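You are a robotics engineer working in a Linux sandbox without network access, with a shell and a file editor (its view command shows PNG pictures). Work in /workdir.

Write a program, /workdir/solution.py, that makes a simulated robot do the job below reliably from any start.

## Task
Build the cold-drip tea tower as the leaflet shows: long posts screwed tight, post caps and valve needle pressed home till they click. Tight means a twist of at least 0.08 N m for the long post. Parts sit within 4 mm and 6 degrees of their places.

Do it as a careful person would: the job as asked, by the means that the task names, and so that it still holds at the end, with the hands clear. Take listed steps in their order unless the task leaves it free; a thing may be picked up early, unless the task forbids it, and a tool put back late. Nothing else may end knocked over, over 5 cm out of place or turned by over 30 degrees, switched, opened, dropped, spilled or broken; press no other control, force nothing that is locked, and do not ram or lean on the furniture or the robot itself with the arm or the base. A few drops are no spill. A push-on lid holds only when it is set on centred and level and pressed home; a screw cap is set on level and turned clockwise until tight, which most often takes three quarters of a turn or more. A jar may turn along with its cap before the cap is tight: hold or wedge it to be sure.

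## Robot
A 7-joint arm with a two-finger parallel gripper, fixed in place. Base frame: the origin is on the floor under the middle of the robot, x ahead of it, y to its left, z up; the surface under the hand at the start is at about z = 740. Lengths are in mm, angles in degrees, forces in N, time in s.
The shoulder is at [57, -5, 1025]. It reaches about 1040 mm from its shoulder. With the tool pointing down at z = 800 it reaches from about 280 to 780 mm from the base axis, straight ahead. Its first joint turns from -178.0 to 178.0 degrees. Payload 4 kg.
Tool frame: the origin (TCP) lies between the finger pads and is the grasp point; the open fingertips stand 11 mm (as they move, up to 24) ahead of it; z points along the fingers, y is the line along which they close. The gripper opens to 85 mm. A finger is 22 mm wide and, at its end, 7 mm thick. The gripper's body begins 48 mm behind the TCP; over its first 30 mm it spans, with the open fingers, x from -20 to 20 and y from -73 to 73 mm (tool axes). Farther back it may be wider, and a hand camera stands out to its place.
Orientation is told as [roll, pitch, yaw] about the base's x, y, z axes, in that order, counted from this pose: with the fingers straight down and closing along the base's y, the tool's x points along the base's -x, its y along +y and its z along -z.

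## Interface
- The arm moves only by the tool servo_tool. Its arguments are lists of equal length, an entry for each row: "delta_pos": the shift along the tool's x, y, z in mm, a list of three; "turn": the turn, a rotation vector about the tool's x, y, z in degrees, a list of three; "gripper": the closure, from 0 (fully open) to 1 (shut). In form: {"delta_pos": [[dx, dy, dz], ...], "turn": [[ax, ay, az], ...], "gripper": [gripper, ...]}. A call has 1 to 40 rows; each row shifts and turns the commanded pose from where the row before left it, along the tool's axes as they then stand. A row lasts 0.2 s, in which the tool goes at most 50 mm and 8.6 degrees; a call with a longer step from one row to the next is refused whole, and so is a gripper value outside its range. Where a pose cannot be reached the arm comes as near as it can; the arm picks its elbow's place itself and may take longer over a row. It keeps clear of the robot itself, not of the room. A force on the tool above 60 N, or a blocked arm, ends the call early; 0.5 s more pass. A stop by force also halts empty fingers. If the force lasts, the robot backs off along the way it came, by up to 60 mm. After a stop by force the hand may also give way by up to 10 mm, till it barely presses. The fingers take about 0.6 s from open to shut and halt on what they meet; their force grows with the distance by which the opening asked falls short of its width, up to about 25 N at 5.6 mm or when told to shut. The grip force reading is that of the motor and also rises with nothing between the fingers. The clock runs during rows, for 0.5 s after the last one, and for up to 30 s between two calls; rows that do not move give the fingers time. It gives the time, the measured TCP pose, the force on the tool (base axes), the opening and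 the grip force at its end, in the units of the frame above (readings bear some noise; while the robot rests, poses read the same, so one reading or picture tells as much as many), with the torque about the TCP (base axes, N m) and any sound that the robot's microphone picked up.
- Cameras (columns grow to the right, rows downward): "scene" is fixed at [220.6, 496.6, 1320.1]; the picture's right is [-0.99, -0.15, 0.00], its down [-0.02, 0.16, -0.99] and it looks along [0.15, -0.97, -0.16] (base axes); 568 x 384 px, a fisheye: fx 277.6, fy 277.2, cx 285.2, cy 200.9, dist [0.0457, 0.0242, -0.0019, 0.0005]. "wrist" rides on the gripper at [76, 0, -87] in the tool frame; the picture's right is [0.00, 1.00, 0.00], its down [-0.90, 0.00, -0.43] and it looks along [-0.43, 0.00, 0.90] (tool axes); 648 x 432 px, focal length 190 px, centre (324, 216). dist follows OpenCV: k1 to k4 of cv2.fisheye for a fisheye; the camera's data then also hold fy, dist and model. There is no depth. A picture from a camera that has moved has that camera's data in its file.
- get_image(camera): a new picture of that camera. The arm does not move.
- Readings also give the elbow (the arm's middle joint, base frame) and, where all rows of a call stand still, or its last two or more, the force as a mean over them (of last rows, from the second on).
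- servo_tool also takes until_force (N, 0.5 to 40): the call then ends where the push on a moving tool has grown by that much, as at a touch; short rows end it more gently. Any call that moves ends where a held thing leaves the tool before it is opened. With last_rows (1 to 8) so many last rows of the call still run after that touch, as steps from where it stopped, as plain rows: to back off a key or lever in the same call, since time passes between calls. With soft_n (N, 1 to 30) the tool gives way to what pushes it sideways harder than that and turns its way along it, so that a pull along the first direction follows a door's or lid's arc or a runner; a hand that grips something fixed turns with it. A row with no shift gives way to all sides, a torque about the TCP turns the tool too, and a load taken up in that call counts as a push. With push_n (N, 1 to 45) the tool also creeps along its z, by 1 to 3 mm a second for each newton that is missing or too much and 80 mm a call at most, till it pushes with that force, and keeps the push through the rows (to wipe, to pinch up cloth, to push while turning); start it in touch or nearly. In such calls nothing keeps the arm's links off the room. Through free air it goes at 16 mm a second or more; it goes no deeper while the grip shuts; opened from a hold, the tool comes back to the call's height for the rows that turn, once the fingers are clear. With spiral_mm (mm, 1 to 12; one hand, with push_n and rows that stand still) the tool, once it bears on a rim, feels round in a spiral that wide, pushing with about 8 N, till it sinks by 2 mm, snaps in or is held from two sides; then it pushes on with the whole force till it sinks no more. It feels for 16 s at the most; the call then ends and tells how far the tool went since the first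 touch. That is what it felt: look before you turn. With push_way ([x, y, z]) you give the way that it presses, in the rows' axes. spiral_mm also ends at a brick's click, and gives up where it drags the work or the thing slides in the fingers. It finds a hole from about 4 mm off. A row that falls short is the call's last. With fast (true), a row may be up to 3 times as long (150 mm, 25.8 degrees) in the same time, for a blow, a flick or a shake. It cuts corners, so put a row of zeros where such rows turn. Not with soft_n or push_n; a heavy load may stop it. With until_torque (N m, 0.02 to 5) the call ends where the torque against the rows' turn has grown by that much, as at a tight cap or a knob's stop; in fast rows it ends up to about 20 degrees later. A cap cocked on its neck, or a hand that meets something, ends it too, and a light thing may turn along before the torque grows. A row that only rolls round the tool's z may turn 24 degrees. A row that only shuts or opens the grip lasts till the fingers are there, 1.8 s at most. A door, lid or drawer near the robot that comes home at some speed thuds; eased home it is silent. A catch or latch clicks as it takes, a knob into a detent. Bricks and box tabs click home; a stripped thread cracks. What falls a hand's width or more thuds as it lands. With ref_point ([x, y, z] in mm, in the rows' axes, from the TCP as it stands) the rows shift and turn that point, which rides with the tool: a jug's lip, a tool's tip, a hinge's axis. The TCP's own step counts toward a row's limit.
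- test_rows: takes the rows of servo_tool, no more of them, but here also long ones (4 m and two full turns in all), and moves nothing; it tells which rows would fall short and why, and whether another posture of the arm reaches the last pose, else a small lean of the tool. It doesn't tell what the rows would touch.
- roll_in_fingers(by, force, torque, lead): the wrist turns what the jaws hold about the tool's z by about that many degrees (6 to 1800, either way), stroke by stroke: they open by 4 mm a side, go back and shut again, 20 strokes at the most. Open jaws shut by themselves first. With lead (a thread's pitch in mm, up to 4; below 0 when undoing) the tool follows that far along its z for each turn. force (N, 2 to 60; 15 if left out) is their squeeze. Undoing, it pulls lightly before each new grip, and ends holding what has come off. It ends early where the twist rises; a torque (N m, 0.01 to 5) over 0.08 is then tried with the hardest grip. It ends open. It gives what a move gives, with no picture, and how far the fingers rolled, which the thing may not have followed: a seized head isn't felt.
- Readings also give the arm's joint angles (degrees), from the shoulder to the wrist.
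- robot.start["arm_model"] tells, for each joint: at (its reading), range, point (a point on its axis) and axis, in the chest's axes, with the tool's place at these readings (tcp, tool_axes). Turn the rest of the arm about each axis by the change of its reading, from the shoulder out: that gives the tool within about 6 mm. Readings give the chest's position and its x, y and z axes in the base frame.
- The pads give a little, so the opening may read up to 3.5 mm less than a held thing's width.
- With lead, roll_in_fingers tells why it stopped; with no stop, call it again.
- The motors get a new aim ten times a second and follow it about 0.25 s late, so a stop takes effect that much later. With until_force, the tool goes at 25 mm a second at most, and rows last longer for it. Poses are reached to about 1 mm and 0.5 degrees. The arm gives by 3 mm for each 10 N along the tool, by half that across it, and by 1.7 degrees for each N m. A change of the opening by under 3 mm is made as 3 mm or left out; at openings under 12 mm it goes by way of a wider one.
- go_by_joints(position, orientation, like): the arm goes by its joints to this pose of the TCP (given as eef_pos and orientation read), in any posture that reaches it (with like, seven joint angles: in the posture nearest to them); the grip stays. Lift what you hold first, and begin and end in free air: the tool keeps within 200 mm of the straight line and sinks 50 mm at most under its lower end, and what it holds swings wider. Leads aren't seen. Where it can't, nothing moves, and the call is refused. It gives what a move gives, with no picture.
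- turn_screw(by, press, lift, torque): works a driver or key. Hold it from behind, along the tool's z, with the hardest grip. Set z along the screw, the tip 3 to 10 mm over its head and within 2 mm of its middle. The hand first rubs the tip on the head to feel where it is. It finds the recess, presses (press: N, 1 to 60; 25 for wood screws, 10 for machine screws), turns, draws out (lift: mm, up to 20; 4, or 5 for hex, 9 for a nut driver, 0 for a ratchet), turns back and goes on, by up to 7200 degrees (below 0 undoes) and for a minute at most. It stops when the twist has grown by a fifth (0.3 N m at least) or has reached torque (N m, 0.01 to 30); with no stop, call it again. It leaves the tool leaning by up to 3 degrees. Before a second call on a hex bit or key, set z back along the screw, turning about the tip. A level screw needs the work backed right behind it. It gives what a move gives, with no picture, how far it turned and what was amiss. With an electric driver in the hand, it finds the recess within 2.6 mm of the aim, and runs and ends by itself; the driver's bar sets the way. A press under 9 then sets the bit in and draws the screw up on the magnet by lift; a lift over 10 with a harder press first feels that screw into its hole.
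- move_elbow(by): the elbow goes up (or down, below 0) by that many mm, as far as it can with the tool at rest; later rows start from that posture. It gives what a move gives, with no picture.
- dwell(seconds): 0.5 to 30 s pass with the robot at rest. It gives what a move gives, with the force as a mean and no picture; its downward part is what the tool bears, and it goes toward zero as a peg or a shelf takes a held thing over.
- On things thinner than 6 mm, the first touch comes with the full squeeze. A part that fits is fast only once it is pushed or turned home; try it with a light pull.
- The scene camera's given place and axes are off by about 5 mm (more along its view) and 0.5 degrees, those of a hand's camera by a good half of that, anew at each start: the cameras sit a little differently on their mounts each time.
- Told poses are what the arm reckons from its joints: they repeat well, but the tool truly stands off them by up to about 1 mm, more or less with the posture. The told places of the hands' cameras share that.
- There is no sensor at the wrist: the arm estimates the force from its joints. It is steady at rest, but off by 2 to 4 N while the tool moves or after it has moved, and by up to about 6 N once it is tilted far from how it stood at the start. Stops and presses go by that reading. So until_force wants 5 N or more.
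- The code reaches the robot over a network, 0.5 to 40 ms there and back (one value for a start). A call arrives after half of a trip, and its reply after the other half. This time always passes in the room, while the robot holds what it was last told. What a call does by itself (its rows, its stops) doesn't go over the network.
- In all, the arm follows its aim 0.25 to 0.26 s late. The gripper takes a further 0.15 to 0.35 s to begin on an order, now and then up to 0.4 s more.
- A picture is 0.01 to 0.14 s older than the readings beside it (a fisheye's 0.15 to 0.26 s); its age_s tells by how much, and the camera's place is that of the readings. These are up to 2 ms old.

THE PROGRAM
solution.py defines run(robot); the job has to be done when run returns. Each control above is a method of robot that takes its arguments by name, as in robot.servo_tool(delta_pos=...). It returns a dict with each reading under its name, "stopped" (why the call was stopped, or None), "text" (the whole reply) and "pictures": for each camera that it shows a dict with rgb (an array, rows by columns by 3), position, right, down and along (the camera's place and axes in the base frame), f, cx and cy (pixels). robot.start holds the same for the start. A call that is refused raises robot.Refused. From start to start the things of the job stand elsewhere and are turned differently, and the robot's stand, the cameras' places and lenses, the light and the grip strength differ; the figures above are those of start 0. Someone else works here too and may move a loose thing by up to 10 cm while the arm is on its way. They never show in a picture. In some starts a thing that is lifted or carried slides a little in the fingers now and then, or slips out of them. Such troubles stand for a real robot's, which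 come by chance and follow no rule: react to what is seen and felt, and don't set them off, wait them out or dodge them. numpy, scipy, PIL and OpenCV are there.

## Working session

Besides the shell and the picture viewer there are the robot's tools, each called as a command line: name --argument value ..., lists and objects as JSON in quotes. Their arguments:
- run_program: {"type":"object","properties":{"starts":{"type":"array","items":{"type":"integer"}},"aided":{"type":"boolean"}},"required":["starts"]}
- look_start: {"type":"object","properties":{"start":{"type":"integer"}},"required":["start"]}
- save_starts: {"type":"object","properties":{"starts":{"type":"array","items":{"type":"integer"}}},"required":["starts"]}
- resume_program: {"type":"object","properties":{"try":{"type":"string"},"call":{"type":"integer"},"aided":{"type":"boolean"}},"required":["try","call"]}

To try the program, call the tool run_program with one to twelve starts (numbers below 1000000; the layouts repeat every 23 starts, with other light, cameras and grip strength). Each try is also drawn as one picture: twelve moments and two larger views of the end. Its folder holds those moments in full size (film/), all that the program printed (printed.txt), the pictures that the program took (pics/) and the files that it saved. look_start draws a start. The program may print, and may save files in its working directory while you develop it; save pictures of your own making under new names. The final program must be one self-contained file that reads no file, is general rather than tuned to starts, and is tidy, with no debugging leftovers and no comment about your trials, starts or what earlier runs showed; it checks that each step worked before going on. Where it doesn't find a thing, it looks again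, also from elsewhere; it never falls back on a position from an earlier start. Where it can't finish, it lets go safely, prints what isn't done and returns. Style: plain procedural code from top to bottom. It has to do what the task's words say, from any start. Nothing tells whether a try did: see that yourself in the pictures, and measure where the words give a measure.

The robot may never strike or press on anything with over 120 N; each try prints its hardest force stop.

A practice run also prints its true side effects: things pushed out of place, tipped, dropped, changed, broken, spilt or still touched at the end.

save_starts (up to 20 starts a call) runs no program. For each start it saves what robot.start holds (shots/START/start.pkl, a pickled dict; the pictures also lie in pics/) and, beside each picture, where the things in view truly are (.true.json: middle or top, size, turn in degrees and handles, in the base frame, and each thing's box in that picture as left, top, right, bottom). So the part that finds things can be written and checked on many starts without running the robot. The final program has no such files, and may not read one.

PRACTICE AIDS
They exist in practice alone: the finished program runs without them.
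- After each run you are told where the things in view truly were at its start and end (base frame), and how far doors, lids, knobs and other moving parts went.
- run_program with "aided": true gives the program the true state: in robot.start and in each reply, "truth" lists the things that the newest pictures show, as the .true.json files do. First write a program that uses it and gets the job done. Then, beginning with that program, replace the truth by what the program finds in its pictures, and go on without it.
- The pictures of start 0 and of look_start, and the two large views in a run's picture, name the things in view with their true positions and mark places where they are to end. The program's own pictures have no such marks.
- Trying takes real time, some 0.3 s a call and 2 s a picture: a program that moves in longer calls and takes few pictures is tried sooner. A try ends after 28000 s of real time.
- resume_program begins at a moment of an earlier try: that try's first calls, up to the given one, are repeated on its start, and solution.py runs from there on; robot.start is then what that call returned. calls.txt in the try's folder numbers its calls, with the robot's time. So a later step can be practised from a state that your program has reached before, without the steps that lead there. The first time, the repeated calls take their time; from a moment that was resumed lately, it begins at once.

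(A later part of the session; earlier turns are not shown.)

```bash
cd /workdir && cat src/f_plan.py src/h_run.py
```

```text
# ---------------------------------------------------------------- choosing a grip

# How high over its foot the fingertips take a part, and how wide it is there.
GRIPS = {'long post': (99.5, 16), 'short post': (36, 16), 'needle': (95, 8), 'cap': (3, 19), 'carafe': (64, 48),
         'leaf glass': (56.5, 59.4), 'water glass': (62, 59.4), 'funnel': (3, 54), 'spreader': (8.8, 57),
         'lid': (7.5, 60), 'filter': (59.5, 8), 'ice grid': (52, 15), 'ring': (2.5, 54)}
RING_WALL = 50.7
MOST_LEAN = 73.0


def hold_of(name, tilt, lowest=None, bite=np.inf):
    """The part's pose in the tool's frame when the fingers take it at a tilt to its axis.

    The fingertips come down to the lowest height over its foot and go past its axis by no more than the bite.
    """
    slant = min(abs(tilt), 180 - abs(tilt))
    sine, cosine = np.sin(np.radians(slant)), np.cos(np.radians(slant))
    past = min(min(0.25 * slant, 7) * cosine + 5 * (slant >= 70), bite - 11 * cosine)
    tips = [np.sign(tilt) * past, 0, (GRIPS[name][0] if lowest is None else lowest) + 11 * sine]
    return np.linalg.inv(pose_of(tips, DOWN @ turn_by([0, tilt, 0])) @ pose_of(-finger_reach(GRIPS[name][1]) * UP))


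@cache
def holds_of(name, fallen):
    """The ways to hold a part, each with its tilt and with a cost that tells how poor a grip it is.

    A ring is taken by its wall between two holes. A fallen part may be taken anywhere along its width.
    """
    if name == 'ring':
        return [(hold_of(name, tilt) @ standing(0, 0, 0, side) @ standing(0, RING_WALL, 0, aside), 0, 0.5 * abs(tilt) + 0.1 * abs(aside))
                for tilt in (0, 12, -12) for aside in (0, 30, -30) for side in (0, 180)]
    if not fallen:
        return [(hold_of(name, side * tilt), tilt, 0) for tilt in (0, 10, 20, 32, 45, 56) for side in (1, -1)[:1 + (tilt > 0)]]
    width, reach = GRIPS[name][1], finger_reach(GRIPS[name][1])
    band = np.concatenate([np.arange(piece.z0, piece.z1, 0.5) for piece in SHAPES[name] if abs(piece.r0 + piece.r1 - width) < 0.8])
    holds = []
    for tilt in (0, 15, 30, 45, 56, 66, 78, 90, 104, 114, 124, 135, 150, 165, 180):
        top = height_of(name) - 2 - 22 * np.sin(np.radians(tilt))
        for lowest in (GRIPS[name][0], *np.arange(top, band[0] - 10, -max(6, len(band) / 10))):
            for bite, side in itertools.product({np.inf, width / 2 - 1.2 if width < 20 else np.inf}, (1, -1)):
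                hold = hold_of(name, side * tilt, lowest, bite)
                x, _, z = carried(hold, np.outer(band, UP)).T
                touched = band[(abs(x) < 11) & (z < reach) & (z > reach - 38)]
                if len(touched) >= 9 and (tilt <= 90 or lowest != GRIPS[name][0]):
                    lever = abs(touched.mean() - shape_points(name)[:, 2].mean())
                    holds.append((hold, tilt, max(0, 10 - len(touched) / 2) + 0.08 * lever))
    return holds


def best_stance(name, pose, hold, opening, rise, things, ample=20.0, margin=0.5):
    """The turn about the part's axis at which the hand has most room and reach, all the way up by the rise.

    Gives a merit, which is about 20 with ample room and minus infinity where no turn will do, and the turn.
    """
    spins = np.arange(0, 360, 120 if name == 'ring' else 5)
    tools = np.array([pose @ standing(0, 0, 0, spin) @ np.linalg.inv(hold) for spin in spins])
    turns = np.array([abs(arm_terms(tool)[3]) for tool in tools])
    leans = np.array([180 - lean_of(tool) for tool in tools])
    merit = np.where((turns <= 150 - 0.5 * leans) & (leans < MOST_LEAN) & (abs(tools[:, 2, 1]) < 0.3), 20.0, -np.inf)
    points, closed = hand_points(opening), hand_points(GRIPS[name][1])
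    itself = SimpleNamespace(name=name, pose=pose)
    bearers = [thing for thing in things if distance_to(thing, carried(pose, shape_points(name))).min() < 1.5]
    others = [thing for thing in things if not any(thing is bearer for bearer in bearers)]
    for lift in np.linspace(0, rise, 5):
        left = np.flatnonzero(merit > -np.inf)
        if not len(left):
            return -np.inf, 0
        lifted = pose_of([0, 0, lift]) @ tools[left]
        spare, free = arm_for(lifted)[2], room(lifted, points, others, ample)
        fits = (spare > 0) & (free > margin + 2) & (room(lifted, points, bearers + [itself], 1.0) > margin)
        if lift == 0:
            fits &= room(lifted, closed, bearers, 1.0) > margin
        merit[left] = np.where(fits, np.minimum(merit[left], np.minimum(20 * free / ample, 11 + 0.4 * spare)), -np.inf)
    merit -= 0.025 * turns + 60 * abs(tools[:, 2, 1])
    return merit.max(), spins[merit.argmax()]


def top_of(name, pose):
    return carried(pose, shape_points(name))[:, 2].max()


def rise_over(name, pose, hold):
    """How far the hand must go up from its grip for the fingertips to stand well over the part and its neighbours."""
    tips = carried(pose, np.linalg.inv(hold)[:3, 3])[2] - 26
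    return max(top_of(name, pose) + 15, safe_height()) - tips


def plan_take(name, pose, hold, things):
    best = SimpleNamespace(merit=-np.inf)
    for play, cost, enough in ((18, 0, 99), (9, 4, 12), (4.5, 9, -99)):
        if best.merit < enough:
            opening, rise = min(85, GRIPS[name][1] + play), rise_over(name, pose, hold)
            merit, spin = best_stance(name, pose, hold, opening, rise, things)
            if merit - cost > best.merit:
                best = SimpleNamespace(merit=merit - cost, hold=hold, spin=spin, opening=opening, rise=rise)
    return best


def plan_leave(name, pose, hold, over, things, margin=0.5):
    return best_stance(name, pose, hold, GRIPS[name][1] + 8, max(over, rise_over(name, pose, hold)), things, 8.0, margin)


def plan_carry(name, pose, seat, over, things, takes=None):
    """The best grip that suits both the part's place and its seat, or None; takes keeps what is known of the place."""
    best, takes = SimpleNamespace(merit=-np.inf), {} if takes is None else takes
    holds = holds_of(name, lean_of(pose) > 15)
    leans = [max(abs(tilt - lean_of(pose)), abs(tilt - lean_of(seat))) for _, tilt, _ in holds]
    for cost, k in sorted((0.45 * lean + holds[k][2], k) for k, lean in enumerate(leans) if lean < MOST_LEAN):
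        if best.merit > 16 - cost:
            break
        if k not in takes:
            takes[k] = plan_take(name, pose, holds[k][0], things)
        if takes[k].merit - cost > best.merit:
            free = min(takes[k].merit, plan_leave(name, seat, holds[k][0], over, things)[0])
            if free - cost > best.merit:
                best = SimpleNamespace(**{**vars(takes[k]), 'room': free, 'merit': free - cost})
    return best if best.merit > -np.inf else None


# ---------------------------------------------------------------- the job

def step_of(name, bearer, height, depth, over=0, left=0, place=None):
    """A step of the leaflet. The part's foot ends at the height over the table and passes its seat's rim
    at the depth over that; over is how high it comes in, and left what remains to be screwed or pressed."""
    return SimpleNamespace(name=name, bearer=bearer, height=height, depth=depth, over=over or depth + 16, left=left, place=place)


STEPS = ([step_of('long post', 'base', 24, 11, left=3, place=k) for k in range(3)]
         + [step_of('carafe', 'base', 24, 5), step_of('funnel', 'carafe', 95, 7), step_of('ring', 'base', 158, 28),
            step_of('leaf glass', 'ring', 118.3, 45, over=75), step_of('filter', 'leaf glass', 133, 57),
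            step_of('spreader', 'leaf glass', 183.3, 7, over=38)]
         + [step_of('short post', 'long post', 173, 13, place=k) for k in range(3)]
         + [step_of('ring', 'base', 239, 25)]
         + [step_of('cap', 'short post', 254, 10, left=5, place=k) for k in range(3)]
         + [step_of('water glass', 'ring', 216, 29, over=66), step_of('needle', 'water glass', 219, 11, over=103, left=5),
            step_of('ice grid', 'water glass', 258, 79), step_of('lid', 'water glass', 303, 22, over=45)])


def lift_off(part, way):
    note('  way', AX(part.pose), 'merit', way.merit, 'open', way.opening, 'tilt', lean_of(DOWN4 @ way.hold), 'terms', arm_terms(grip_on(part, way)))
    take_hold(part, way)
    move_by([0, 0, 12], 6.0)
    move_by([0, 0, way.rise - 12])


def free_spots(part, tilt):
    """Poses for the part at a tilt on open stretches of the table within easy reach, the roomiest first."""
    near, far, right, _ = state.area
    points = plane(np.arange(near + 60, far, 25.0), np.arange(right + 100, 450, 25.0), TABLE + 10).reshape(-1, 3)
    gap = np.min([distance_to(thing, points + [0, 0, z]) for thing in obstacles_but(part, state.fixtures[0]) for z in (0, 130)], 0)
    radius = np.linalg.norm((points - SHOULDER)[:, :2], axis=1)
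    size = max(radius_of(part.name), height_of(part.name) / 2 * (tilt > 0))
    usable = (gap > size + 18) & (radius > 300) & (radius < 680) & (np.linalg.norm((points - tower()[0].pose[:3, 3])[:, :2], axis=1) > 190)
    places = []
    for point in points[usable][np.argsort(-np.minimum(gap, 130)[usable] + 0.1 * abs(radius[usable] - 480))]:
        if len(places) < 14 and all(np.linalg.norm(point - place) > 45 for place in places):
            places.append(point)
    if not tilt:
        return [resting(part.name, x, y, 0, yaw_of(part.pose)) for x, y, _ in places]
    return [resting(part.name, x, y, tilt, bearing([x, y]) + turn) for x, y, _ in places for turn in (180, 120, 240, 60, 300, 0)]


def halts_of(part):
    """The tilts at which a part may be put down on its way. A disc that is left steeply on its edge tips upright."""
    if part.name in DISCS:
        return 0, 72
    if part.name in (*RACKED, 'leaf glass', 'water glass') and lean_of(part.pose) > 45:
        return [tilt for tilt in RESTS[part.name] if 0 < tilt < 110]
    return [tilt for tilt in RESTS[part.name] if tilt < 110]


def leads_on(name, spot, step, later):
    """Tells whether a part that is left at the spot can go on to its seat, or at least be stood up."""
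    upright = resting(name, *middle_of(name, spot)[:2], 0, 0)
    onward = plan_carry(name, upright if name in DISCS else spot, planned_seat(step), step.over, later)
    if not onward and lean_of(spot) > 45 and name in ('filter', 'ice grid', 'carafe', 'cap'):
        onward = plan_carry(name, spot, upright, 20, later)
    return bool(onward and onward.room > 8)


def put_aside(part, step, later):
    """Moves a part to a spot from which it can go on to its seat when the later things stand. Tells whether it did."""
    takes = {}
    for tilt in halts_of(part):
        for spot in free_spots(part, tilt):
            way = plan_carry(part.name, part.pose, spot, 20, obstacles_but(part), takes)
            if way and leads_on(part.name, spot, step, later):
                note('ASIDE', part.name, AX(part.pose), AX(spot), tilt)
                lift_off(part, way)
                set_down(spot)
                return True
    return False


def clear_the_way():
    """Moves aside the loose parts that could not be taken to their seats when their turn comes."""
    ahead = STEPS[state.done:]
    for k, step in enumerate(ahead):
        if step.place in (None, 2) and step.name not in RACKED:
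            for part in [thing for thing in state.things if thing.name == step.name and not thing.built]:
                later = [thing for thing in obstacles_but(part) if thing.name not in KIT or thing.built or thing.name in [s.name for s in ahead[k:]]]
                later += [SimpleNamespace(name=s.name, pose=planned_seat(s)) for s in ahead[:k]]
                way = plan_carry(part.name, part.pose, planned_seat(step), step.over, later)
                if (not way or way.room < 5) and put_aside(part, step, later) and missing():
                    return


def fetch(step):
    """Picks up the handiest part for the step; one that lies awkwardly is first put down in a better way."""
    parts, options = [part for part in state.things if part.name == step.name and not part.built], []
    for part in sorted(parts, key=lambda part: lean_of(part.pose)):
        way = plan_carry(part.name, part.pose, seat_of(step), step.over, obstacles_but(part))
        if way:
            options.append((part, way))
            if way.merit > 12:
                break
    if options:
        lift_off(*max(options, key=lambda option: option[1].merit))
    elif not any(put_aside(part, step, obstacles_but(part)) for part in parts):
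        for part in parts:
            forget(part)
        raise Trouble(f'the {step.name} is out of reach')


def put_back():
    """Sets the held part down where it was taken, or else on a free spot."""
    part = state.held
    spots = [spot for tilt in halts_of(part) for spot in free_spots(part, tilt)]
    near_tower = np.linalg.norm((part.pose - tower()[0].pose)[:2, 3]) < 90
    for spot in [part.pose] * (not near_tower) + spots:
        if plan_leave(part.name, spot, state.in_hand, 30, obstacles_but(), margin=-1.5)[0] > -np.inf:
            return set_down(spot)
    raise Trouble(f'there is no place to put the {part.name} down')


def screw_in(step):
    """Screws the held post tight; for that it has to be held from straight above."""
    part = state.held
    if lean_of(state.tool) < 178:
        draw_back(release())
        part.pose = shifted(seat_of(step), [0, 0, step.left])
        way = plan_take(part.name, part.pose, hold_of(part.name, 0), obstacles_but(part))
        if way.merit == -np.inf:
            raise Trouble('the hand has no room to turn the post')
        take_hold(part, way)
    state.held, part.pose = None, seat_of(step)
    screw_tight()
    draw_back(part)


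def press_home(part):
    """Presses the held cap or needle till it clicks, if need be with the fingertips."""
    clicks = state.clicks
    press(16, 32)
    draw_back(release())
    for force in (42, 55):
        if state.clicks == clicks:
            press_with_fingertips(part, force)
    if state.clicks == clicks:
        raise Trouble(f'the {part.name} did not click')


def do_step(step):
    if state.held:
        put_back()
    for _ in range(4):
        if missing():
            find_again(seat_of(step))
        if not state.held:
            clear_the_way()
        if not state.held and not missing():
            fetch(step)
    part = state.held
    if not part:
        raise Trouble(f'the {step.name} cannot be taken')
    set_in(step)
    if step.name == 'long post':
        screw_in(step)
    elif step.left:
        press_home(part)
    else:
        draw_back(release())
    check_seated(part, step)


def build():
    for step in STEPS[state.done:]:
        checkpoint()  # dev
        note('STEP', state.done, step.name)
        for attempts_left in range(7, -1, -1):
            try:
                do_step(step)
                break
            except Trouble as trouble:
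                print('Trouble:', trouble)
                if not attempts_left or str(trouble).startswith('not found'):
                    raise
        state.done += 1


def run(robot):
    begin(robot)
    state.done = 0
    try:
        if not restore():  # dev
            survey()
        build()
    except (Trouble, robot.Refused) as trouble:
        print('Stopped:', trouble)
        if state.held:
            put_back()
        print('Not done:', ', '.join(step.name for step in STEPS[state.done:]))
```

```bash
cd /workdir && cat src/g_work.py
```

```text
# ---------------------------------------------------------------- taking a part

def grip_on(part, way):
    return part.pose @ standing(0, 0, 0, way.spin) @ np.linalg.inv(way.hold)


def take_hold(part, way):
    """Comes down over the part, looking twice, and shuts the fingers on it."""
    def give_up(reason):
        set_opening(way.opening)
        move(shifted(grip_on(part, way), [0, 0, way.rise]), 10.0)
        forget(part)
        raise Trouble(reason)

    travel(shifted(grip_on(part, way), [0, 0, way.rise]), way.opening)
    view = look()
    before = part.pose  # dev
    pose, alike = settle([view], part.name, part.pose, 4, covers_of(part))
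    gone = gone_from(view, part.pose[:3, 3]) + [part] * int(alike < 0.3)
    if gone:
        note('gone', [thing.name for thing in gone], alike)
        for thing in gone:
            forget(thing)
        raise Trouble(f'the {gone[0].name} is not where it was')
    part.pose = pose
    note('  hover', (pose - before)[:3, 3], alike)
    move(shifted(grip_on(part, way), [0, 0, way.rise - 8]))
    if not follow(line_to(grip_on(part, way), 5.0), settle=1, until_force=9):
        if (state.tool - grip_on(part, way))[2, 3] > 2.5:
            give_up('the fingers met something')
        move_by([0, 0, 0.8])
        part.pose = pose = shifted(pose, [0, 0, (state.tool - grip_on(part, way))[2, 3]])
    on_side = 10 < lean_of(pose) < 170
    spread = [1.5, 1.5, 0, 0, 0, 1.5 if on_side or part.name == 'ring' else 0]
    pose, share = fit([look()], part.name, pose, spread, pose_of(state.tool[:3, 3]) if on_side else None, covers_of(part))
    note('  close', (pose - part.pose)[:3, 3], share, 'off', step_between(state.tool, grip_on(part, way), state.tool))
    if share < 0.22:
        give_up(f'the {part.name} is not where it was')
    part.pose = pose
    if abs(state.tool - grip_on(part, way))[:3, 3].max() > 0.7:
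        move_by((grip_on(part, way) - state.tool)[:3, 3])
    set_opening(0)
    note('  width', state.opening)
    if abs(state.opening - GRIPS[part.name][1] + 1) > 3:
        give_up('the fingers missed the ' + part.name)
    found = np.linalg.inv(state.tool) @ part.pose @ standing(0, 0, 0, way.spin)
    pads = pose_of([0, 0, finger_reach(state.opening)])
    step = step_between(way.hold, found, pads) * [1, 0, 1, 0, 1, 0]  # the pads centre the part and set it straight
    state.held, state.in_hand = part, nudged(way.hold, step, pads)
    note('  in hand', step)


def measure_in_hand(view, jammed=False):
    """Finds how the held part sits between the pads; it may have slid down or swung there, or been pushed up in a jam."""
    name, expected = state.held.name, held_pose()
    pads = state.tool @ pose_of([0, 0, finger_reach(state.opening) - 4])
    ring = name == 'ring'
    down = -state.tool[2, :3] * [1, 0, 1]

    def doubt(steps):
        slide = steps[..., :3] @ down / max(down @ down, 0.1)
        swing = np.minimum(abs(steps[..., 4]) * (0.008 if jammed or lean_of(state.held.pose) > 15 else 0.03), 0.12 + 0.004 * abs(slide))
        return 0.012 * np.linalg.norm(steps[..., :3] - slide[..., None] * down, axis=-1) + 0.001 * abs(slide) + swing

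    starts = []
    for slide in np.arange(-6 if jammed else 0, min(31, height_of(name) - GRIPS[name][0] * (lean_of(state.held.pose) < 15)), 6):
        steps = grid_steps({0: span(2, 1), 2: span(3, 0.5) + slide, 4: span(15, 0.75)})
        steps[:, :3] = steps[:, :1] * [1, 0, 0] + steps[:, 2:3] * down
        middle = nudged(np.eye(4), np.r_[slide * down, 0, 0, 0], pads)
        moves = moves_in(pads, steps)
        scores = outline_scores([view], name, middle @ expected, moves @ np.linalg.inv(middle)) - doubt(steps)
        starts.append((scores.max(), moves[scores.argmax()] @ expected))
    fits = [fit([view], name, expected, [0.4, 0.3 + ring, 0.4, 0.3 if ring else 0.15, 0.3, 0.7 if ring else 0], pads, windows=(2, 1.5, 1, 1))]
    fits += [fit([view], name, expected, [0.8, 0.4 + ring, 10, 0.7 if ring else 0.2, 2, 4 if ring else 0], pads, windows=(1.5, 1, 1), first=start)
             for _, start in sorted(starts, key=lambda pair: -pair[0])[:2]]
    merits = [share - doubt(step_between(expected, pose, pads)) - 0.05 * (k > 0) for k, (pose, share) in enumerate(fits)]
    pose, share = fits[int(np.argmax(merits))]
    k = 1 + int(np.argmax(merits[1:]))  # dev
    note('  held', step_between(expected, fits[0][0], pads), fits[0][1], 'free', step_between(expected, fits[k][0], pads), fits[k][1])
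    if np.argmax(merits): note('    SLID')  # dev
    state.in_hand = np.linalg.inv(state.tool) @ pose
    return share


# ---------------------------------------------------------------- setting a part in its seat

def tower():
    return [thing for thing in state.things if thing.built]


def measure_tower(view, point):
    """Corrects the built parts' poses together by those that stand nearest to the point. Tells whether they showed."""
    parts = sorted(tower(), key=lambda part: distance_to(part, point[None])[0])
    parts = [(part.name, part.pose) for k, part in enumerate(parts) if k < 6 or part.name in ('base', 'ring')]
    frame = pose_of([*tower()[0].pose[:2, 3], point[2]])
    step, share = fit_together([view], parts, np.array([1.5, 1.5, 0.7, 0.15, 0.15, 0.5]), frame, covers_near(point))
    note('  tower', step, share)
    if share > 0.4:
        for part in tower():
            part.pose = nudged(part.pose, step, frame)
    return share > 0.4


def find_tower():
    """Looks for the base anew; what is built on it has gone along with it."""
    base = tower()[0]
    for views in (lambda: look_round(base.pose[:3, 3]), sweep):
        found = find_parts(views(), {'base': 1}, area_round(base.pose[:3, 3], 260), least=0.3)
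        if found:
            turn = wrapped(yaw_of(found[0].pose) - yaw_of(base.pose), 120)
            move = standing(*found[0].pose[:3, 3], yaw_of(base.pose) + turn) @ np.linalg.inv(base.pose)
            note('tower found', P6(found[0].pose), P6(base.pose))
            for part in tower():
                part.pose = move @ part.pose
            return
    raise Trouble('the base is not in sight')


def planned_seat(step):
    x, y = (0, 0) if step.place is None else POST_PLACES[step.place]
    base = tower()[0].pose
    return standing(*carried(base, [x, y, step.height]), yaw_of(base))


def bearer_of(step):
    return min((part for part in tower() if part.name == step.bearer), key=lambda part: np.linalg.norm((part.pose - planned_seat(step))[:3, 3]))


def seat_of(step):
    """Where the step's part is to end, by the part that bears it."""
    seat, bearer = planned_seat(step), bearer_of(step)
    if bearer.name != 'base':
        seat[:3, 3] = carried(bearer.pose, [0, 0, step.height - bearer.height])
    return seat


def measure_seat(view, step):
    """Measures the tower, and a bearing glass on its own, as it has play. Tells whether the tower showed."""
    if not measure_tower(view, seat_of(step)[:3, 3] + step.depth * UP):
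        return False
    bearer = bearer_of(step)
    if bearer.name in GLASSES:
        pose, share = fit([view], bearer.name, bearer.pose, [0.4, 0.4, 0, 0, 0, 0], covers=covers_of(bearer), windows=(1.5, 1, 1))
        note('  bearer', (pose - bearer.pose)[:2, 3], share)
        if share > 0.35:
            bearer.pose = pose
    return True


def tool_for(seat, above=0.0):
    return shifted(seat, [0, 0, above]) @ np.linalg.inv(state.in_hand)


def turn_at(seat, over):
    """The held part's turn about its axis that leaves the hand most room at the seat."""
    merit, spin = plan_leave(state.held.name, seat, state.in_hand, over, obstacles_but(), margin=-1.5)
    if merit == -np.inf:
        raise Trouble(f'the hand has no room to set the {state.held.name} down')
    return standing(0, 0, 0, spin)


def lower(seat, depth):
    """Lowers the held part under a force guard, slowly where it passes the rim at the depth over its seat.

    The aim is corrected on the way, by ever less, since each reading has its scatter. Tells how far short it stopped.
    """
    for above, step, gain in ((depth + 11, 4, 1), (depth + 7, 4, 0.5), (depth + 3, 4, 0.33), (depth - 4, 1, 0), (5, 2.5, 0), (-5, 1, 0)):
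        shift = (seat[:3, 3] + above * UP - held_pose()[:3, 3]) * [gain, gain, 1]
        if shift[2] < -1 and feel_by(shift, 6, step):
            break
        if gain == 0.33: note('    at', above, step_between(tool_for(seat, above), state.tool, pose_of(held_pose()[:3, 3])))  # dev
    short = held_pose()[2, 3] - seat[2, 3]
    note('    short', short, (held_pose() - seat)[:2, 3], state.reply['wrist_force'], state.reply['torque'])
    return short


def line_up(step, turn, jammed):
    """Looks and moves till the held part hangs upright over its seat. Gives its turn about its axis."""
    for _ in range(5):
        view, before = look(), state.in_hand
        if measure_in_hand(view, jammed) < 0.2:
            raise Trouble(f'the {step.name} does not sit well in the fingers')
        found = measure_seat(view, step)
        if not found:
            find_tower()
        if not found or abs(step_between(before, state.in_hand, before)).max() > 2:
            turn = turn_at(seat_of(step), step.over)
        goal = tool_for(seat_of(step) @ turn, step.over)
        off = abs(step_between(state.tool, goal, state.tool))
        if off[3:].max() > 20 or off[:3].max() > 25:
            travel(goal)
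        elif off[3:].max() > 0.55 or off[:3].max() > 4:
            move(goal)
        if found and off[3:].max() < 1.5 and off[:3].max() < 4:
            return turn
    raise Trouble(f'the {step.name} cannot be lined up')


def set_in(step):
    """Brings the held part over its seat and lowers it in; where it meets the rim, it looks again and aims anew."""
    turn = turn_at(seat_of(step), step.over)
    travel(tool_for(seat_of(step) @ turn, step.over))
    for attempt, aside in enumerate(((0, 0), (0, 0), (1.2, 0), (-1.2, 0), (0, 1), (0, -1))):
        turn = line_up(step, turn, attempt > 0)
        aim = shifted(seat_of(step) @ turn, turn_by([0, 0, yaw_of(state.tool)]) @ [*aside, 0])
        if lower(aim, step.depth) < step.left + 2:
            return
        move_by([0, 0, 4], 2.0)
        move_by([0, 0, seat_of(step)[2, 3] + step.over - held_pose()[2, 3]], 10.0)
    raise Trouble(f'the {step.name} does not go into its seat')


def release():
    part = let_go_of()
    set_opening(GRIPS[part.name][1] + 8)
    return part


def draw_back(part):
    rise = rise_over(part.name, part.pose, np.linalg.inv(state.tool) @ part.pose)
    move_by([0, 0, 10], 5.0)
    move_by([0, 0, rise - 10])


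def set_down(spot):
    """Puts the held part on the table or into the hole that it came from."""
    depth = 3 + (RACK_TOP - RACK_FLOOR) * (state.held.name in RACKED and lean_of(spot) < 15)
    spot = spot @ turn_at(spot, depth + 16)
    travel(tool_for(spot, depth + 16))
    measure_in_hand(look(), True)
    move(tool_for(spot, depth + 16))
    short = lower(spot, depth)
    part = release()
    draw_back(part)
    part.pose = shifted(spot, (part.pose - spot)[:3, 3] * [1, 1, 0])
    if abs(short) > 3.5 or min(abs(lean_of(spot) - tilt) for tilt in (0, *RESTS[part.name])) > 1:
        forget(part)


def screw_tight():
    for _ in range(4):
        reply = take(state.robot.roll_in_fingers(by=1500, force=30, torque=0.15, lead=1.0))
        note('  roll', reply['eef_pos'], reply['stopped'], reply['text'].split('\n')[-4:])
        state.closure = 1 - state.opening / 85
        if reply['stopped'] and 'torque asked' in reply['stopped']:
            return
    raise Trouble('the post does not get tight')


def press(way, force):
    """Pushes down by the way or up to the force, then takes the load off again."""
    feel_by([0, 0, -way], force, 0.7)
    note('  pressed', state.reply['eef_pos'], state.reply['wrist_force'], state.clicks)
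    for _ in range(3):
        if state.reply['wrist_force'][2] > 7:
            move_by([0, 0, 0.2 * state.reply['wrist_force'][2]], 3.0)
    note('  eased', state.reply['eef_pos'], state.reply['wrist_force'], state.clicks)


def press_with_fingertips(part, force):
    top = carried(part.pose, [0, 0, height_of(part.name)])
    set_opening(0)
    goal = pose_of(top + (finger_reach(0) + 12) * UP, facing(top, arm_terms(state.tool)[3]))
    travel(goal)
    if feel_by([0, 0, -22]):
        press(20, force)
    move_by([0, 0, 25], 8.0)


def check_seated(part, step):
    """Looks whether the part sits in its seat, in doubt from all sides; if so, it counts as built."""
    views = [look()]
    measure_seat(views[0], step)
    seat = seat_of(step)
    left = part.pose = standing(*part.pose[:2, 3], seat[2, 3], yaw_of(part.pose))
    spread = [0.6, 0.6, 0, 0, 0, float(part.name == 'ring')]
    pose, share = fit(views, part.name, left, spread, covers=covers_of(part), windows=(1.5, 1, 1))
    note('  seated', (pose - left)[:2, 3], share, 'off seat', (pose - seat)[:2, 3])
    if share < 0.45:
        pose, share = fit(look_round(middle_of(part.name, left)), part.name, left, spread, covers=covers_of(part), windows=(1.5, 1, 1))
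        note('NOTE  second look', (pose - left)[:2, 3], share)
    forget(part)
    if share < 0.35 or np.linalg.norm((pose - seat)[:2, 3]) > 3.8:
        raise Trouble(f'the {part.name} does not sit in its seat')
    part.pose, part.built, part.height = pose, True, step.height
    state.things.append(part)
```

```bash
cd /workdir && cat dev/z_dev.py dev/build.py dev/L.py dev/fall.py dev/plan.py dev/off.py dev/sub.py
```

```text
import pickle, base64, zlib, time
np.set_printoptions(precision=2, suppress=True, linewidth=200)
DOWN4 = pose_of(rotation=DOWN)
CALLS = [0]
RESUME = None
def P6(p): return np.r_[p[:3,3],turn_of(p[:3,:3])]
def AX(p): return np.r_[p[:3,3],np.degrees(p[:2,2])]
def note(*a):
    with open('log.txt', 'a') as f: _print('[%d]' % CALLS[0], *[round(float(x), 2) if isinstance(x, (float, np.floating)) else x for x in a], file=f)
_print = print
def print(*a):
    note('PRINT', *a); _print(*a)
def heard(reply):
    if reply is getattr(state, 'last_heard', None): return
    state.last_heard = reply
    for l in reply.get('text', '').split('\n'):
        if 'sound' in l or 'heard' in l or 'click' in l or 'thud' in l: note('    SOUND', l[:200])
    if reply.get('stopped') and 'as much as was asked' not in reply['stopped']: note('    STOP', reply['stopped'][:200])
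class Counting:
    def __init__(s, r): s.r = r; s.start = r.start; s.Refused = r.Refused
    def __getattr__(s, n):
        f = getattr(s.r, n)
        def g(**k):
            CALLS[0] += 1
            forced = n == 'servo_tool' and sabotage(k)
            q = f(**k)
            if forced: q = dict(q, stopped='FORCED: the held thing left the tool')
            if 'truth' in q: TRUTH.append((CALLS[0], q['truth']))
            return q
        return g
TRUTH = []
DROP_RATE, DROP_SALT, DROP_STEPS = 0.0, 0, None
SAB = dict(step=-1, wait=None, count=0)
def sabotage(k):
    if not state.held or state.closure < 1 or 'until_force' in k: SAB['count'] = 0; return False
    if SAB['step'] != state.done:
        rng = np.random.default_rng([int(tower()[0].pose[0, 3] // 7), state.done, DROP_SALT])
        armed = rng.random() < DROP_RATE and (DROP_STEPS is None or state.done in DROP_STEPS)
        SAB.update(step=state.done, wait=(2 if rng.random() < .45 else 3) if armed else None, rng=rng)
    SAB['count'] += 1
    n = len(k['gripper'])
    if SAB['wait'] is None or SAB['count'] < SAB['wait'] or n < 4: return False
    row = min(n - 2, SAB['rng'].integers(2, 6)) if SAB['wait'] == 2 else SAB['rng'].integers(1, max(2, n - 4))
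    SAB['wait'] = None
    for key in ('delta_pos', 'turn'): k[key] = k[key][:row + 2] + [[0, 0, 0]] * 2
    k['gripper'] = [1.0 if i < row - 1 else max(0, 1 - (GRIPS[state.held.name][1] + 6) / 85) for i in range(len(k['turn']))]
    return True
RECORDS = []
def record(guess, views):
    RECORDS.append(dict(name=guess.name, at=pose_of(middle_of(guess.name, guess.pose)), guess=guess, views=[(v.told, v.told_f, v.centre, v.opening) for v in views], call=CALLS[0],
                        things=pickle.loads(pickle.dumps(state.things)), fixtures=list(state.fixtures), truth=[]))
    pickle.dump((RECORDS, state.mount, state.table_hue, state.area), open('drops.pkl', 'wb'))
    note('  guess', guess.name, middle_of(guess.name, guess.pose).round(), round(lean_of(guess.pose)), guess.likeness)
def checkpoint():
    d = {k: v for k, v in vars(state).items() if k not in ('robot', 'reply', 'options', 'last_heard', 'tool', 'opening')}
    pickle.dump((CALLS[0], d), open('ck_%02d.pkl' % state.done, 'wb'))
def restore():
    if RESUME is None: return False
    CALLS[0], d = pickle.loads(zlib.decompress(base64.b64decode(RESUME)))
    vars(state).update(d)
    return True
_run = run
def run(robot):
    t = time.process_time()
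    try: _run(Counting(robot))
    finally:
        if TRUTH: pickle.dump(TRUTH, open('truth.pkl', 'wb'))
        print('END done', state.done, 'cpu %.0f' % (time.process_time() - t), 'time', state.reply['time_s'])
# build.py [dev|final] [run step]
import sys,glob,pickle,zlib,base64,re
src=''.join(open(f).read() for f in sorted(glob.glob('/workdir/src/*.py')))
if sys.argv[1]=='dev':
    dev=open('/workdir/dev/z_dev.py').read()
    if len(sys.argv)>2:
        b=open(glob.glob(f'/workdir/runs/{sys.argv[2]}*/ck_{int(sys.argv[3]):02d}.pkl')[0],'rb').read()
        dev=dev.replace('RESUME = None','RESUME = %r'%base64.b64encode(zlib.compress(b)).decode());print('resume at call',pickle.loads(b)[0])
    import os
    if os.environ.get('DROP'): dev=dev.replace('DROP_STEPS = 0.0, 0, None','DROP_STEPS = '+os.environ['DROP'])
    src+=dev
else:
    src=src.replace("    if not restore():  # dev\n        ","    ")
    src=''.join(l for l in src.splitlines(True) if not l.rstrip().endswith('# dev') and not l.lstrip().startswith('note('))
compile(src,'solution.py','exec')
open('/workdir/solution.py','w').write(src)
# L.py runprefix [pattern]: digest of the logs
import sys,glob,re
for f in sorted(glob.glob(f'/workdir/runs/{sys.argv[1]}*/log.txt')):
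    print('==',f.split('/')[-2]);step=''
    for l in open(f):
        l=re.sub(r' +',' ',l.rstrip())
        if 'STEP' in l: step=l.split('STEP ')[1];n=0
        w=l.split()[1] if len(l.split())>1 else ''
        show=w in('PRINT','LOST','gone','found','ASIDE','SOUND','NOTE','guess') and 'snap' not in l and 'thud' not in l or w=='STOP' and 'twist' not in l and 'FORCED' not in l
        if w=='held': held=l
        if w=='SLID': l=held+' SLID';show=True
        if w=='held' and float(l.split('free')[0].split()[-1])<.4 and float(l.split()[-1])<.5: show=True
        if w=='short' and float(l.split()[2])>(5 if re.search('post|cap|needle',step) else 1.8): show=True
        if w=='seated':
            v=[float(x) for x in re.findall(r'-?\d+\.\d*',l)]
            if v[2]<.45 or max(abs(v[3]),abs(v[4]))>2.2: show=True
        if w=='tower' and 'found' not in l and float(l.split()[-1])<.5: show=True
        if len(sys.argv)>2 and re.search(sys.argv[2],step+' '+l): show=True
        if show: print('  ',step,'|',l[:170])
exec(open('/workdir/dev/off.py').read())
import time
from multiprocessing import Pool
D=DROPS(sys.argv[1]);note=lambda *a:0
sel=[k for k,d in enumerate(D) if len(sys.argv)<3 or str(k) in sys.argv[2:] or d.name in sys.argv[2:]]
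def one(k):
    d=D[k];views=USE(d);t=time.process_time()
    state.fixtures=[f for f in state.fixtures]
    for e in D[:k]:
        pass
    O=sorted(fallen_options(views,d.name,area_round(d.at[:3,3],250),[]),key=lambda o:-o.likeness)
    s=f'{k} {d.name} T'+(str((d.truth[-1]['centre'],d.truth[-1]['tilt'])) if d.truth else '?')
    O2=O[:1]+[o for o in O if o.pose[:3,2]@O[0].pose[:3,2]<.9 or np.linalg.norm((o.pose-O[0].pose)[:3,3])>6][:1]
    for o in O2: s+=' | %s t%.0f h%.0f L%.2f'%(middle_of(d.name,o.pose).round(),lean_of(o.pose),heading_of(o.pose),o.likeness)
    ims=[]
    if O:
        v=nearest_views(views,middle_of(d.name,O[0].pose),1) or views
        im=overlay(v[0],[(d.name,O[0].pose)],sc=200,pad=15);cv2.putText(im,str(k),(3,14),0,.5,(255,0,0),2);ims=[im]
    return s.replace('.0','').replace('  ',' ')+' %.0fs'%(time.process_time()-t),ims,O[:1]
cv2.setNumThreads(1)
with Pool(2) as p: R=p.map(one,sel,1)
for s,_,_ in R: print(s)
sheet([i for _,ims,_ in R for i in ims],'v/a.png',10)
pickle.dump({k:r[2] for k,r in zip(sel,R)},open('v/fall.pkl','wb'))
# offline: plans for the found poses of the drop experiment
exec(open('/workdir/dev/off.py').read())
exec(open('/workdir/src/h_run.py').read())
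import time
D=DROPS('027');F=pickle.load(open('v/fall.pkl','rb'));note=lambda *a:0
def lift_off(part,way): raise StopIteration(way)
for k,o in F.items():
    if not o: continue
    d=D[k];USE(d);part=o[0];state.things.append(part)
    if lean_of(part.pose)<5: continue
    step=next(s for s in STEPS if s.name==d.name);n=STEPS.index(step)
    state.things+=[SimpleNamespace(name=s.name,pose=planned_seat(s),built=True) for s in STEPS[:n]]
    t=time.time();w=plan_carry(d.name,part.pose,planned_seat(step),step.over,obstacles_but(part));how='direct';L=[];note=lambda *a:L.append(a)
    if not w:
        try: put_aside(part,step,obstacles_but(part));how='NONE'
        except StopIteration as e: w=e.value;how='aside %d'%L[0][-1]
    print(k,d.name,round(lean_of(part.pose)),how,*(['tilt %.0f'%lean_of(pose_of(rotation=DOWN)@w.hold),'merit %.0f room %.0f'%(w.merit,w.room),arm_terms(grip_on(part,w)).round()] if w else []),'%.1fs'%(time.time()-t))
# offline helpers
import sys,glob,json,os,pickle
sys.path.insert(0,'/workdir/dev')
import geo
for f in sorted(glob.glob('/workdir/src/[a-y]_*.py')): exec(compile(open(f).read(),f,'exec'),globals())
note=lambda *a:print(*a)
heard=lambda r:0
np.set_printoptions(precision=2,suppress=True,linewidth=170)
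state.mount=np.zeros(7)
MOUNT=pose_of([76.35,0,-86.0],np.array([[0,1,0],[-.9026,0,-.4305],[-.4305,0,.9026]]).T)
def V(path,opening=85):
    c=geo.load(path);v=view_of(c,None,opening);v.tool=v.told@np.linalg.inv(MOUNT);v.path=path;return v
def pics(run): return sorted(glob.glob(f'/workdir/runs/{run}/pics/*wrist.png'))
def overlay(v,parts,sc=4,pad=12,covers=(),box=None):
    O=[outline(v,n,p,covers) for n,p in parts];Q=[project(v,o[0]) for o in O]
    A=np.concatenate(Q+[np.zeros((0,2))])
    if box is not None: lo,hi=np.array(box[:2]),np.array(box[2:])
    elif len(A): lo=np.maximum(A.min(0)-pad,0).astype(int);hi=np.minimum(A.max(0)+pad,[648,432]).astype(int)
    else: lo,hi=np.array([0,0]),np.array([648,432])
    im=v.image[lo[1]:hi[1],lo[0]:hi[0],::-1];im=np.clip(255*(im/np.percentile(im,99.5))**.8,0,255).astype(np.uint8)
    if sc>20: sc=sc/max(im.shape[:2])
    im=cv2.resize(im,None,fx=sc,fy=sc,interpolation=cv2.INTER_CUBIC)
    for (P,N,_),q in zip(O,Q):
        if not len(P): continue
        d,w=nearest_edges(v,P,N,1)
        for p,dd,ww in zip(q,d,w): cv2.circle(im,tuple(np.round(((p-lo+.5)*sc-.5)*16).astype(int)),14,(0,255,0) if ww>.3 and abs(dd)<.7 else (0,0,255),-1,cv2.LINE_AA,4)
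    return im
def sheet(ims,out,cols=4):
    rows=[]
    for k in range(0,len(ims),cols):
        r=ims[k:k+cols];h=max(i.shape[0] for i in r);rows.append(np.hstack([np.pad(i,((0,h-i.shape[0]+3),(0,3),(0,0))) for i in r]))
    w=max(r.shape[1] for r in rows);cv2.imwrite(out,np.vstack([np.pad(r,((0,0),(0,w-r.shape[1]),(0,0))) for r in rows]))
def P6(p): return np.r_[p[:3,3],turn_of(p[:3,:3])]
def AX(p): return np.r_[p[:3,3],np.degrees(p[:2,2])]
def dims(views,name,pose,covers=(),wins=(2,1.5,1,1),free=np.array([3,3,0,0,0,1])):
    """per-rim dz, dr; poses: one pose, or a list with one for each view"""
    shape=SHAPES[name];out={}
    poses=pose if isinstance(pose,list) else [fit(views,name,pose,free,covers=covers)[0]]*len(views)
    for v,pose in zip(views,poses):
        P,N,_=outline(v,name,pose,covers,spacing=1.0)
        if not len(P): continue
        L=carried(np.linalg.inv(pose),P);d,w=nearest_edges(v,P,N,wins[0]);J=pixel_rates(v,P,N,pose)
        for i in range(len(P)):
            key=None
            for s in shape:
                o=L[i,:2]-s.at;r=np.linalg.norm(o)
                for z,rr in ((s.z0,s.r0),(s.z1,s.r1),(s.z0,s.bore),(s.z1,s.bore)):
                    if rr and abs(r-rr)<1e-3 and abs(L[i,2]-z)<1e-3: key=('rim',z,rr);oo=o/r
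                if key is None and s.r0 and s.z0<L[i,2]<s.z1 and abs(r-np.interp(L[i,2],[s.z0,s.z1],[s.r0,s.r1]))<1e-3: key=('limb',s.z0,s.r0);oo=o/r
            out.setdefault(key,[]).append([J[i,2],J[i,:2]@oo,d[i],w[i]])
    print(name,P6(poses[0]))
    for k in sorted(out):
        a=np.array(out[k]);x=np.zeros(2)
        for it in range(8):
            W=a[:,3]/(1+((a[:,2]-a[:,:2]@x)/.35)**2);H=(a[:,:2].T*W)@a[:,:2]+np.eye(2)*.3
            x=np.linalg.solve(H,(a[:,:2].T*W)@a[:,2])
        print('  ',k,'n',len(a),'good %.2f'%W.mean(),'z %.2f r %.2f'%(k[1]+x[0],k[2]+x[1]),'sd',np.sqrt(np.diag(np.linalg.inv(H)))*.7)
    return poses[0]
NAMES={'tower base':'base','shelf ring':'ring','glass carafe':'carafe','carafe funnel':'funnel','short leaf glass':'leaf glass','tall water glass':'water glass','stemmed leaf filter':'filter','drip spreader':'spreader','ice grid':'ice grid','wooden lid':'lid','post cap':'cap','long post':'long post','short post':'short post','glass holder':'holder'}
def truth_of(run):
    t=pickle.load(open(f'/workdir/runs/{run}/truth.pkl','rb'))+json.load(open(f'/workdir/shots/{int(run.split("start")[1])%23}/pics/000_wrist.true.json'))['things']+json.load(open(f'/workdir/shots/{int(run.split("start")[1])%23}/pics/000_scene.true.json'))['things']
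    out=[]
    for x in t:
        n=NAMES.get(x['name'])
        if n and not any(o.name==n and np.linalg.norm(o.c-x['centre'])<5 for o in out):
            out.append(SimpleNamespace(name=n,c=np.array(x['centre']),tilt=x['tilt'],yaw=x['yaw'],pose=standing(*x['centre'][:2],x['foot_top_z'][0],x['yaw'])))
    return out
SURVEYS=[os.path.basename(r) for r in sorted(glob.glob('/workdir/runs/014_*')) if os.path.exists(r+'/truth.pkl')]
def CK(run,step):
    c,d=pickle.load(open(glob.glob(f'/workdir/runs/{run}*/ck_{step:02d}.pkl')[0],'rb'));vars(state).update(d);return c
def PV(run,call,opening=85):
    f=[p for p in sorted(glob.glob(f'/workdir/runs/{run}*/pics/*wrist.png')) if int(os.path.basename(p).split('_')[0])>=call]
    return V(min(f,key=lambda p:int(os.path.basename(p).split('_')[0])),opening)
def TR(run,call,name=None):
    T=pickle.load(open(glob.glob(f'/workdir/runs/{run}*/truth.pkl')[0],'rb'));t=min(T,key=lambda a:abs(a[0]-call))[1]
    return [(x['name'],x['centre'],x['tilt'],x['yaw'],x['foot_top_z']) for x in t if name is None or name in x['name']]
def raw(v,box,sc=4):
    im=v.image[box[1]:box[3],box[0]:box[2],::-1];im=np.clip(255*(im/np.percentile(im,99.5))**.7,0,255).astype(np.uint8)
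    return cv2.resize(im,None,fx=sc,fy=sc,interpolation=cv2.INTER_CUBIC)
def PV(run,call,opening=85):
    d=glob.glob(f'/workdir/runs/{run}*')[0]
    calls=[int(l.split()[0]) for l in open(d+'/calls.txt') if 'get_image' in l]
    f=sorted(glob.glob(d+'/pics/*wrist.png'),key=lambda p:int(os.path.basename(p).split('_')[0]))
    n=min(len(f)-1,len(calls));f=f[-n:];calls=calls[-n:]
    return V(f[int(np.argmin(abs(np.array(calls)-call)))],opening)
import re
def calls(run,step):
    f=glob.glob(f'/workdir/runs/{run}*')[0];t=open(f+'/log.txt' if os.path.exists(f+'/log.txt') else f+'/printed.txt').read()
    t=t.split(f'STEP {step} ')[1].split('STEP')[0];out={}
    for c,k in re.findall(r'\[(\d+)\] +(\w+)',t): out.setdefault(k,[]).append(int(c))
    w=re.findall(r'way \[([^\]]*)\].*open ([\d.]+) tilt ([\d.]+)',t)[-1]
    return out,np.array(w[0].split(),float),float(w[1]),float(w[2])
def PV(run,call,opening=85):
    d=glob.glob(f'/workdir/runs/{run}*')[0]
    calls=[int(l.split()[0]) for l in open(d+'/calls.txt') if 'get_image' in l]
    f=sorted([p for p in glob.glob(d+'/pics/*.png') if not os.path.basename(p).startswith('000')],key=lambda p:int(os.path.basename(p).split('_')[0]))
    n=min(len(f),len(calls));f=f[-n:];calls=calls[-n:]
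    return V(f[int(np.argmin(abs(np.array(calls)-call)))],opening)
def DROPS(prefix='027'):
    out=[]
    for d in sorted(glob.glob(f'/workdir/runs/{prefix}*/drops.pkl')):
        run=d.split('/')[-2];L,mount,hue,area=pickle.load(open(d,'rb'))
        files=sorted(glob.glob(f'/workdir/runs/{run}/pics/*wrist.png'));P=np.array([json.load(open(f[:-4]+'.json'))['position'] for f in files])
        for x in L:
            x['files']=[files[np.linalg.norm(P-t[0][:3,3],axis=1).argmin()] for t in x['views']]
            x.update(run=run,mount=mount,hue=hue,area=area);out.append(SimpleNamespace(**x))
    return out
def USE(d):
    state.mount,state.table_hue,state.area,state.things,state.fixtures,state.held=d.mount,d.hue,d.area,list(d.things),[f for f in d.fixtures],None
    return [V(f) for f in d.files]
def sub(p,*pairs):
    p='/workdir/src/'+p if '/' not in p else p
    s=open(p).read()
    for a,b in pairs:
        assert a in s,(p,a)
        s=s.replace(a,b)
    open(p,'w').write(s)
def cut(p,a,b,new):
    p='/workdir/src/'+p;s=open(p).read();i=s.index(a);j=s.index(b,i+1) if b else len(s)
    open(p,'w').write(s[:i]+new+s[j:])
```

View /workdir/v/leaf.png

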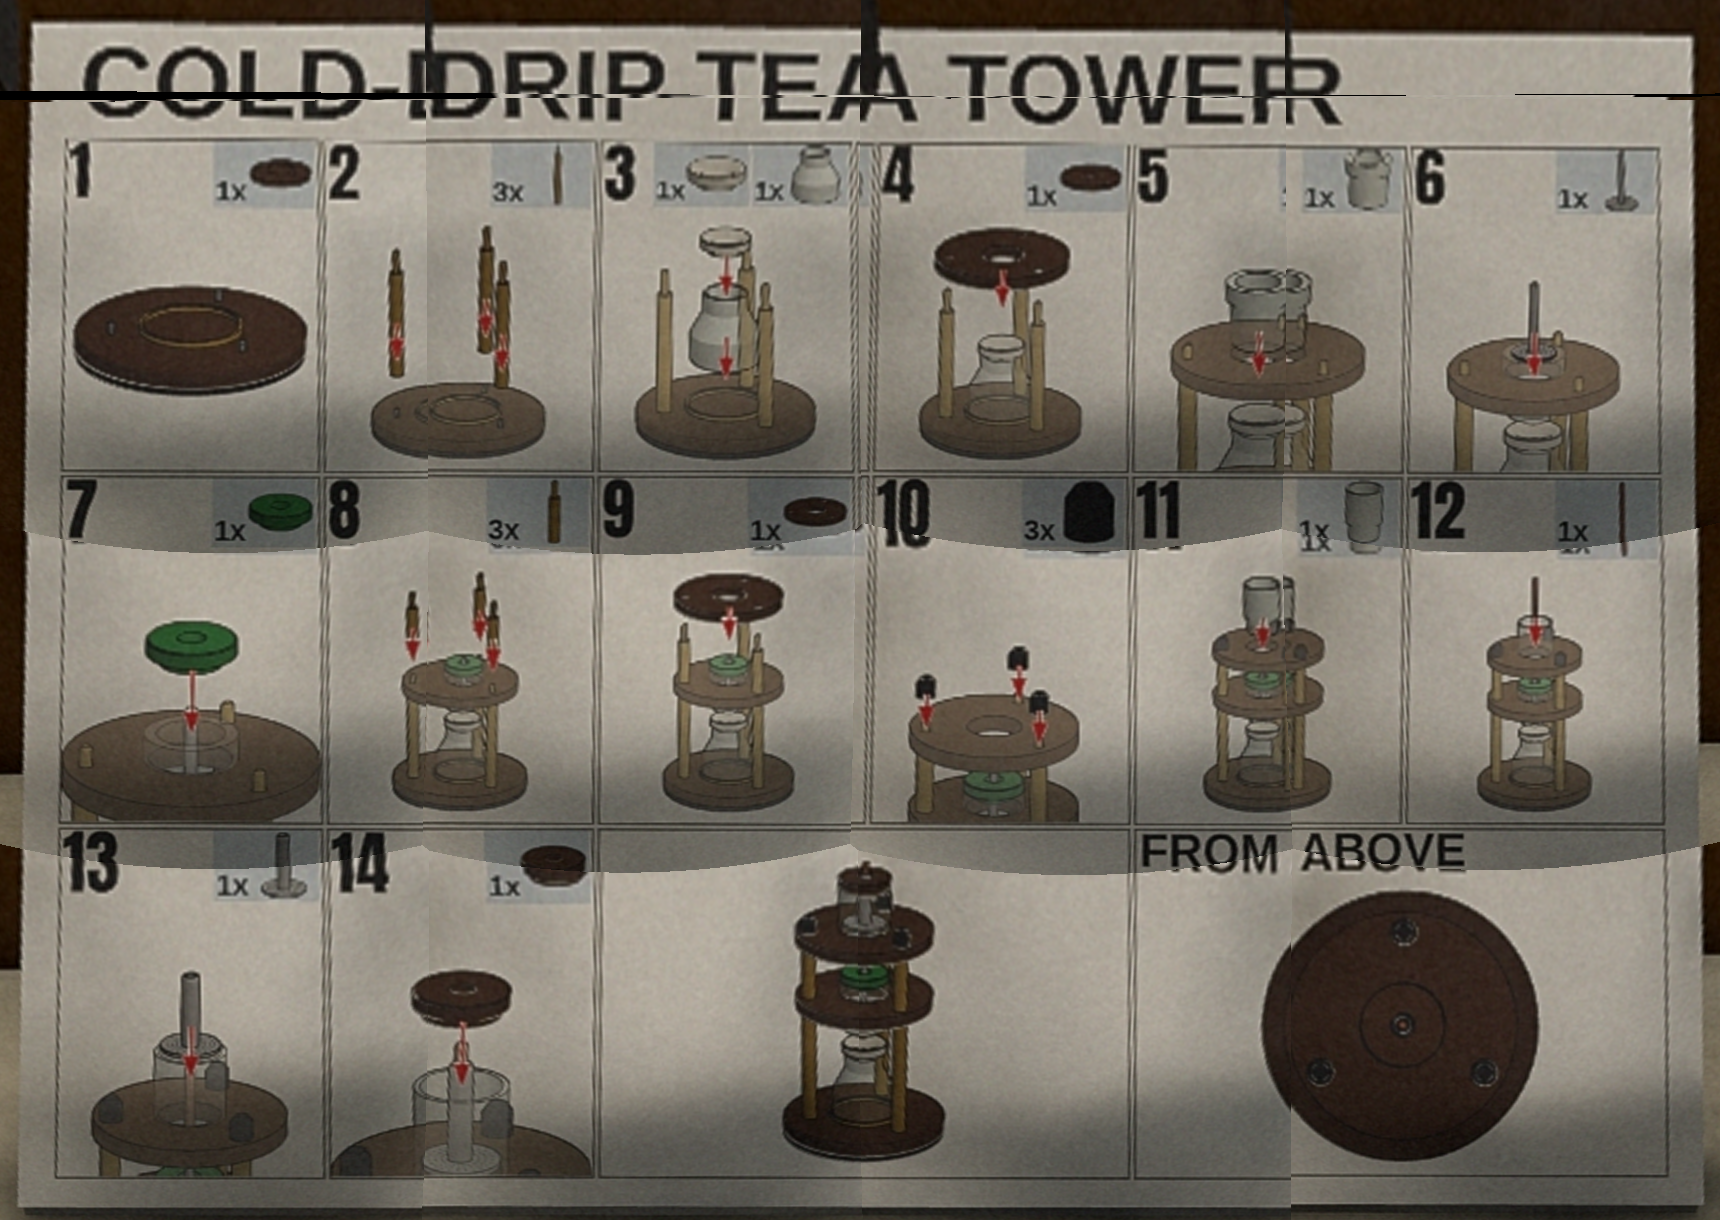

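```bash
cd /workdir && ls runs | tail -30; du -sh runs; df -h /workdir | tail -1; OMP_NUM_THREADS=1 timeout 500 python dev/plan.py
```

```text
017_start23
017_start27
018_start23
019_start27
020_start27
021_start27
022_start23
023_start46
023_start47
024_start46
024_start47
024_start48
024_start49
025_start46
026_start47
026_start50
026_start51
026_start52
026_start53
026_start54
026_start55
026_start56
026_start57
026_start58
026_start59
026_start60
027_start23
027_start26
027_start49
027_start57
1.2G	runs
/dev/vda        252G  2.7G   79G   4% /
0 needle 96 direct tilt 45 merit -17 room 15 [  10.  486.  785. -107.  -48.   18.] 2.0s
5 spreader 172 aside 72 tilt 135 merit -38 room -4 [-26. 508. 773. -51.  43.  26.] 0.3s
8 water glass 90 aside 90 tilt 90 merit 9 room 9 [-22. 620. 784. -11. -10.   2.] 5.3s
9 filter 109 aside 104 tilt 135 merit -4 room 14 [-57. 700. 779. 135. -17. -20.] 12.1s
11 cap 90 NONE 5.5s
16 ice grid 106 aside 106 tilt 135 merit -26 room -11 [ -12.  827.  772. -122.   16.  -27.] 12.9s
17 cap 125 aside 90 tilt 124 merit -31 room -11 [-26. 466. 776. -76.  -1.  12.] 5.2s
24 filter 104 aside 104 tilt 124 merit -3 room 11 [-46. 795. 772.   5.   2. -20.] 9.9s
26 spreader 180 NONE 0.2s
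29 cap 125 aside 90 tilt 114 merit -39 room -26 [-15. 402. 775. 112.  -5. -20.] 6.6s
32 filter 104 aside 104 tilt 114 merit 5 room 10 [-44. 731. 774.  31.   5.  -9.] 9.3s
33 water glass 90 aside 90 tilt 90 merit -5 room -5 [-12. 704. 784.  -6.   0.   0.] 7.0s
36 long post 90 NONE 2.8s
38 short post 90 NONE 103.5s
42 leaf glass 84 direct tilt 66 merit -25 room 7 [ 18. 541. 786. -52. -17.  -7.] 1.1s
43 cap 180 aside 90 tilt 124 merit -14 room 11 [ -1. 634. 765.  41.  37. -42.] 12.4s
45 water glass 90 direct tilt 45 merit -5 room 17 [-30. 283. 778. 104.  44.  11.] 0.2s
46 filter 120 NONE 7.8s
47 long post 90 NONE 10.0s
48 ring 23 direct tilt 0 merit -6 room 7 [ 29. 576. 781. -55. -23.  -2.] 0.3s
```

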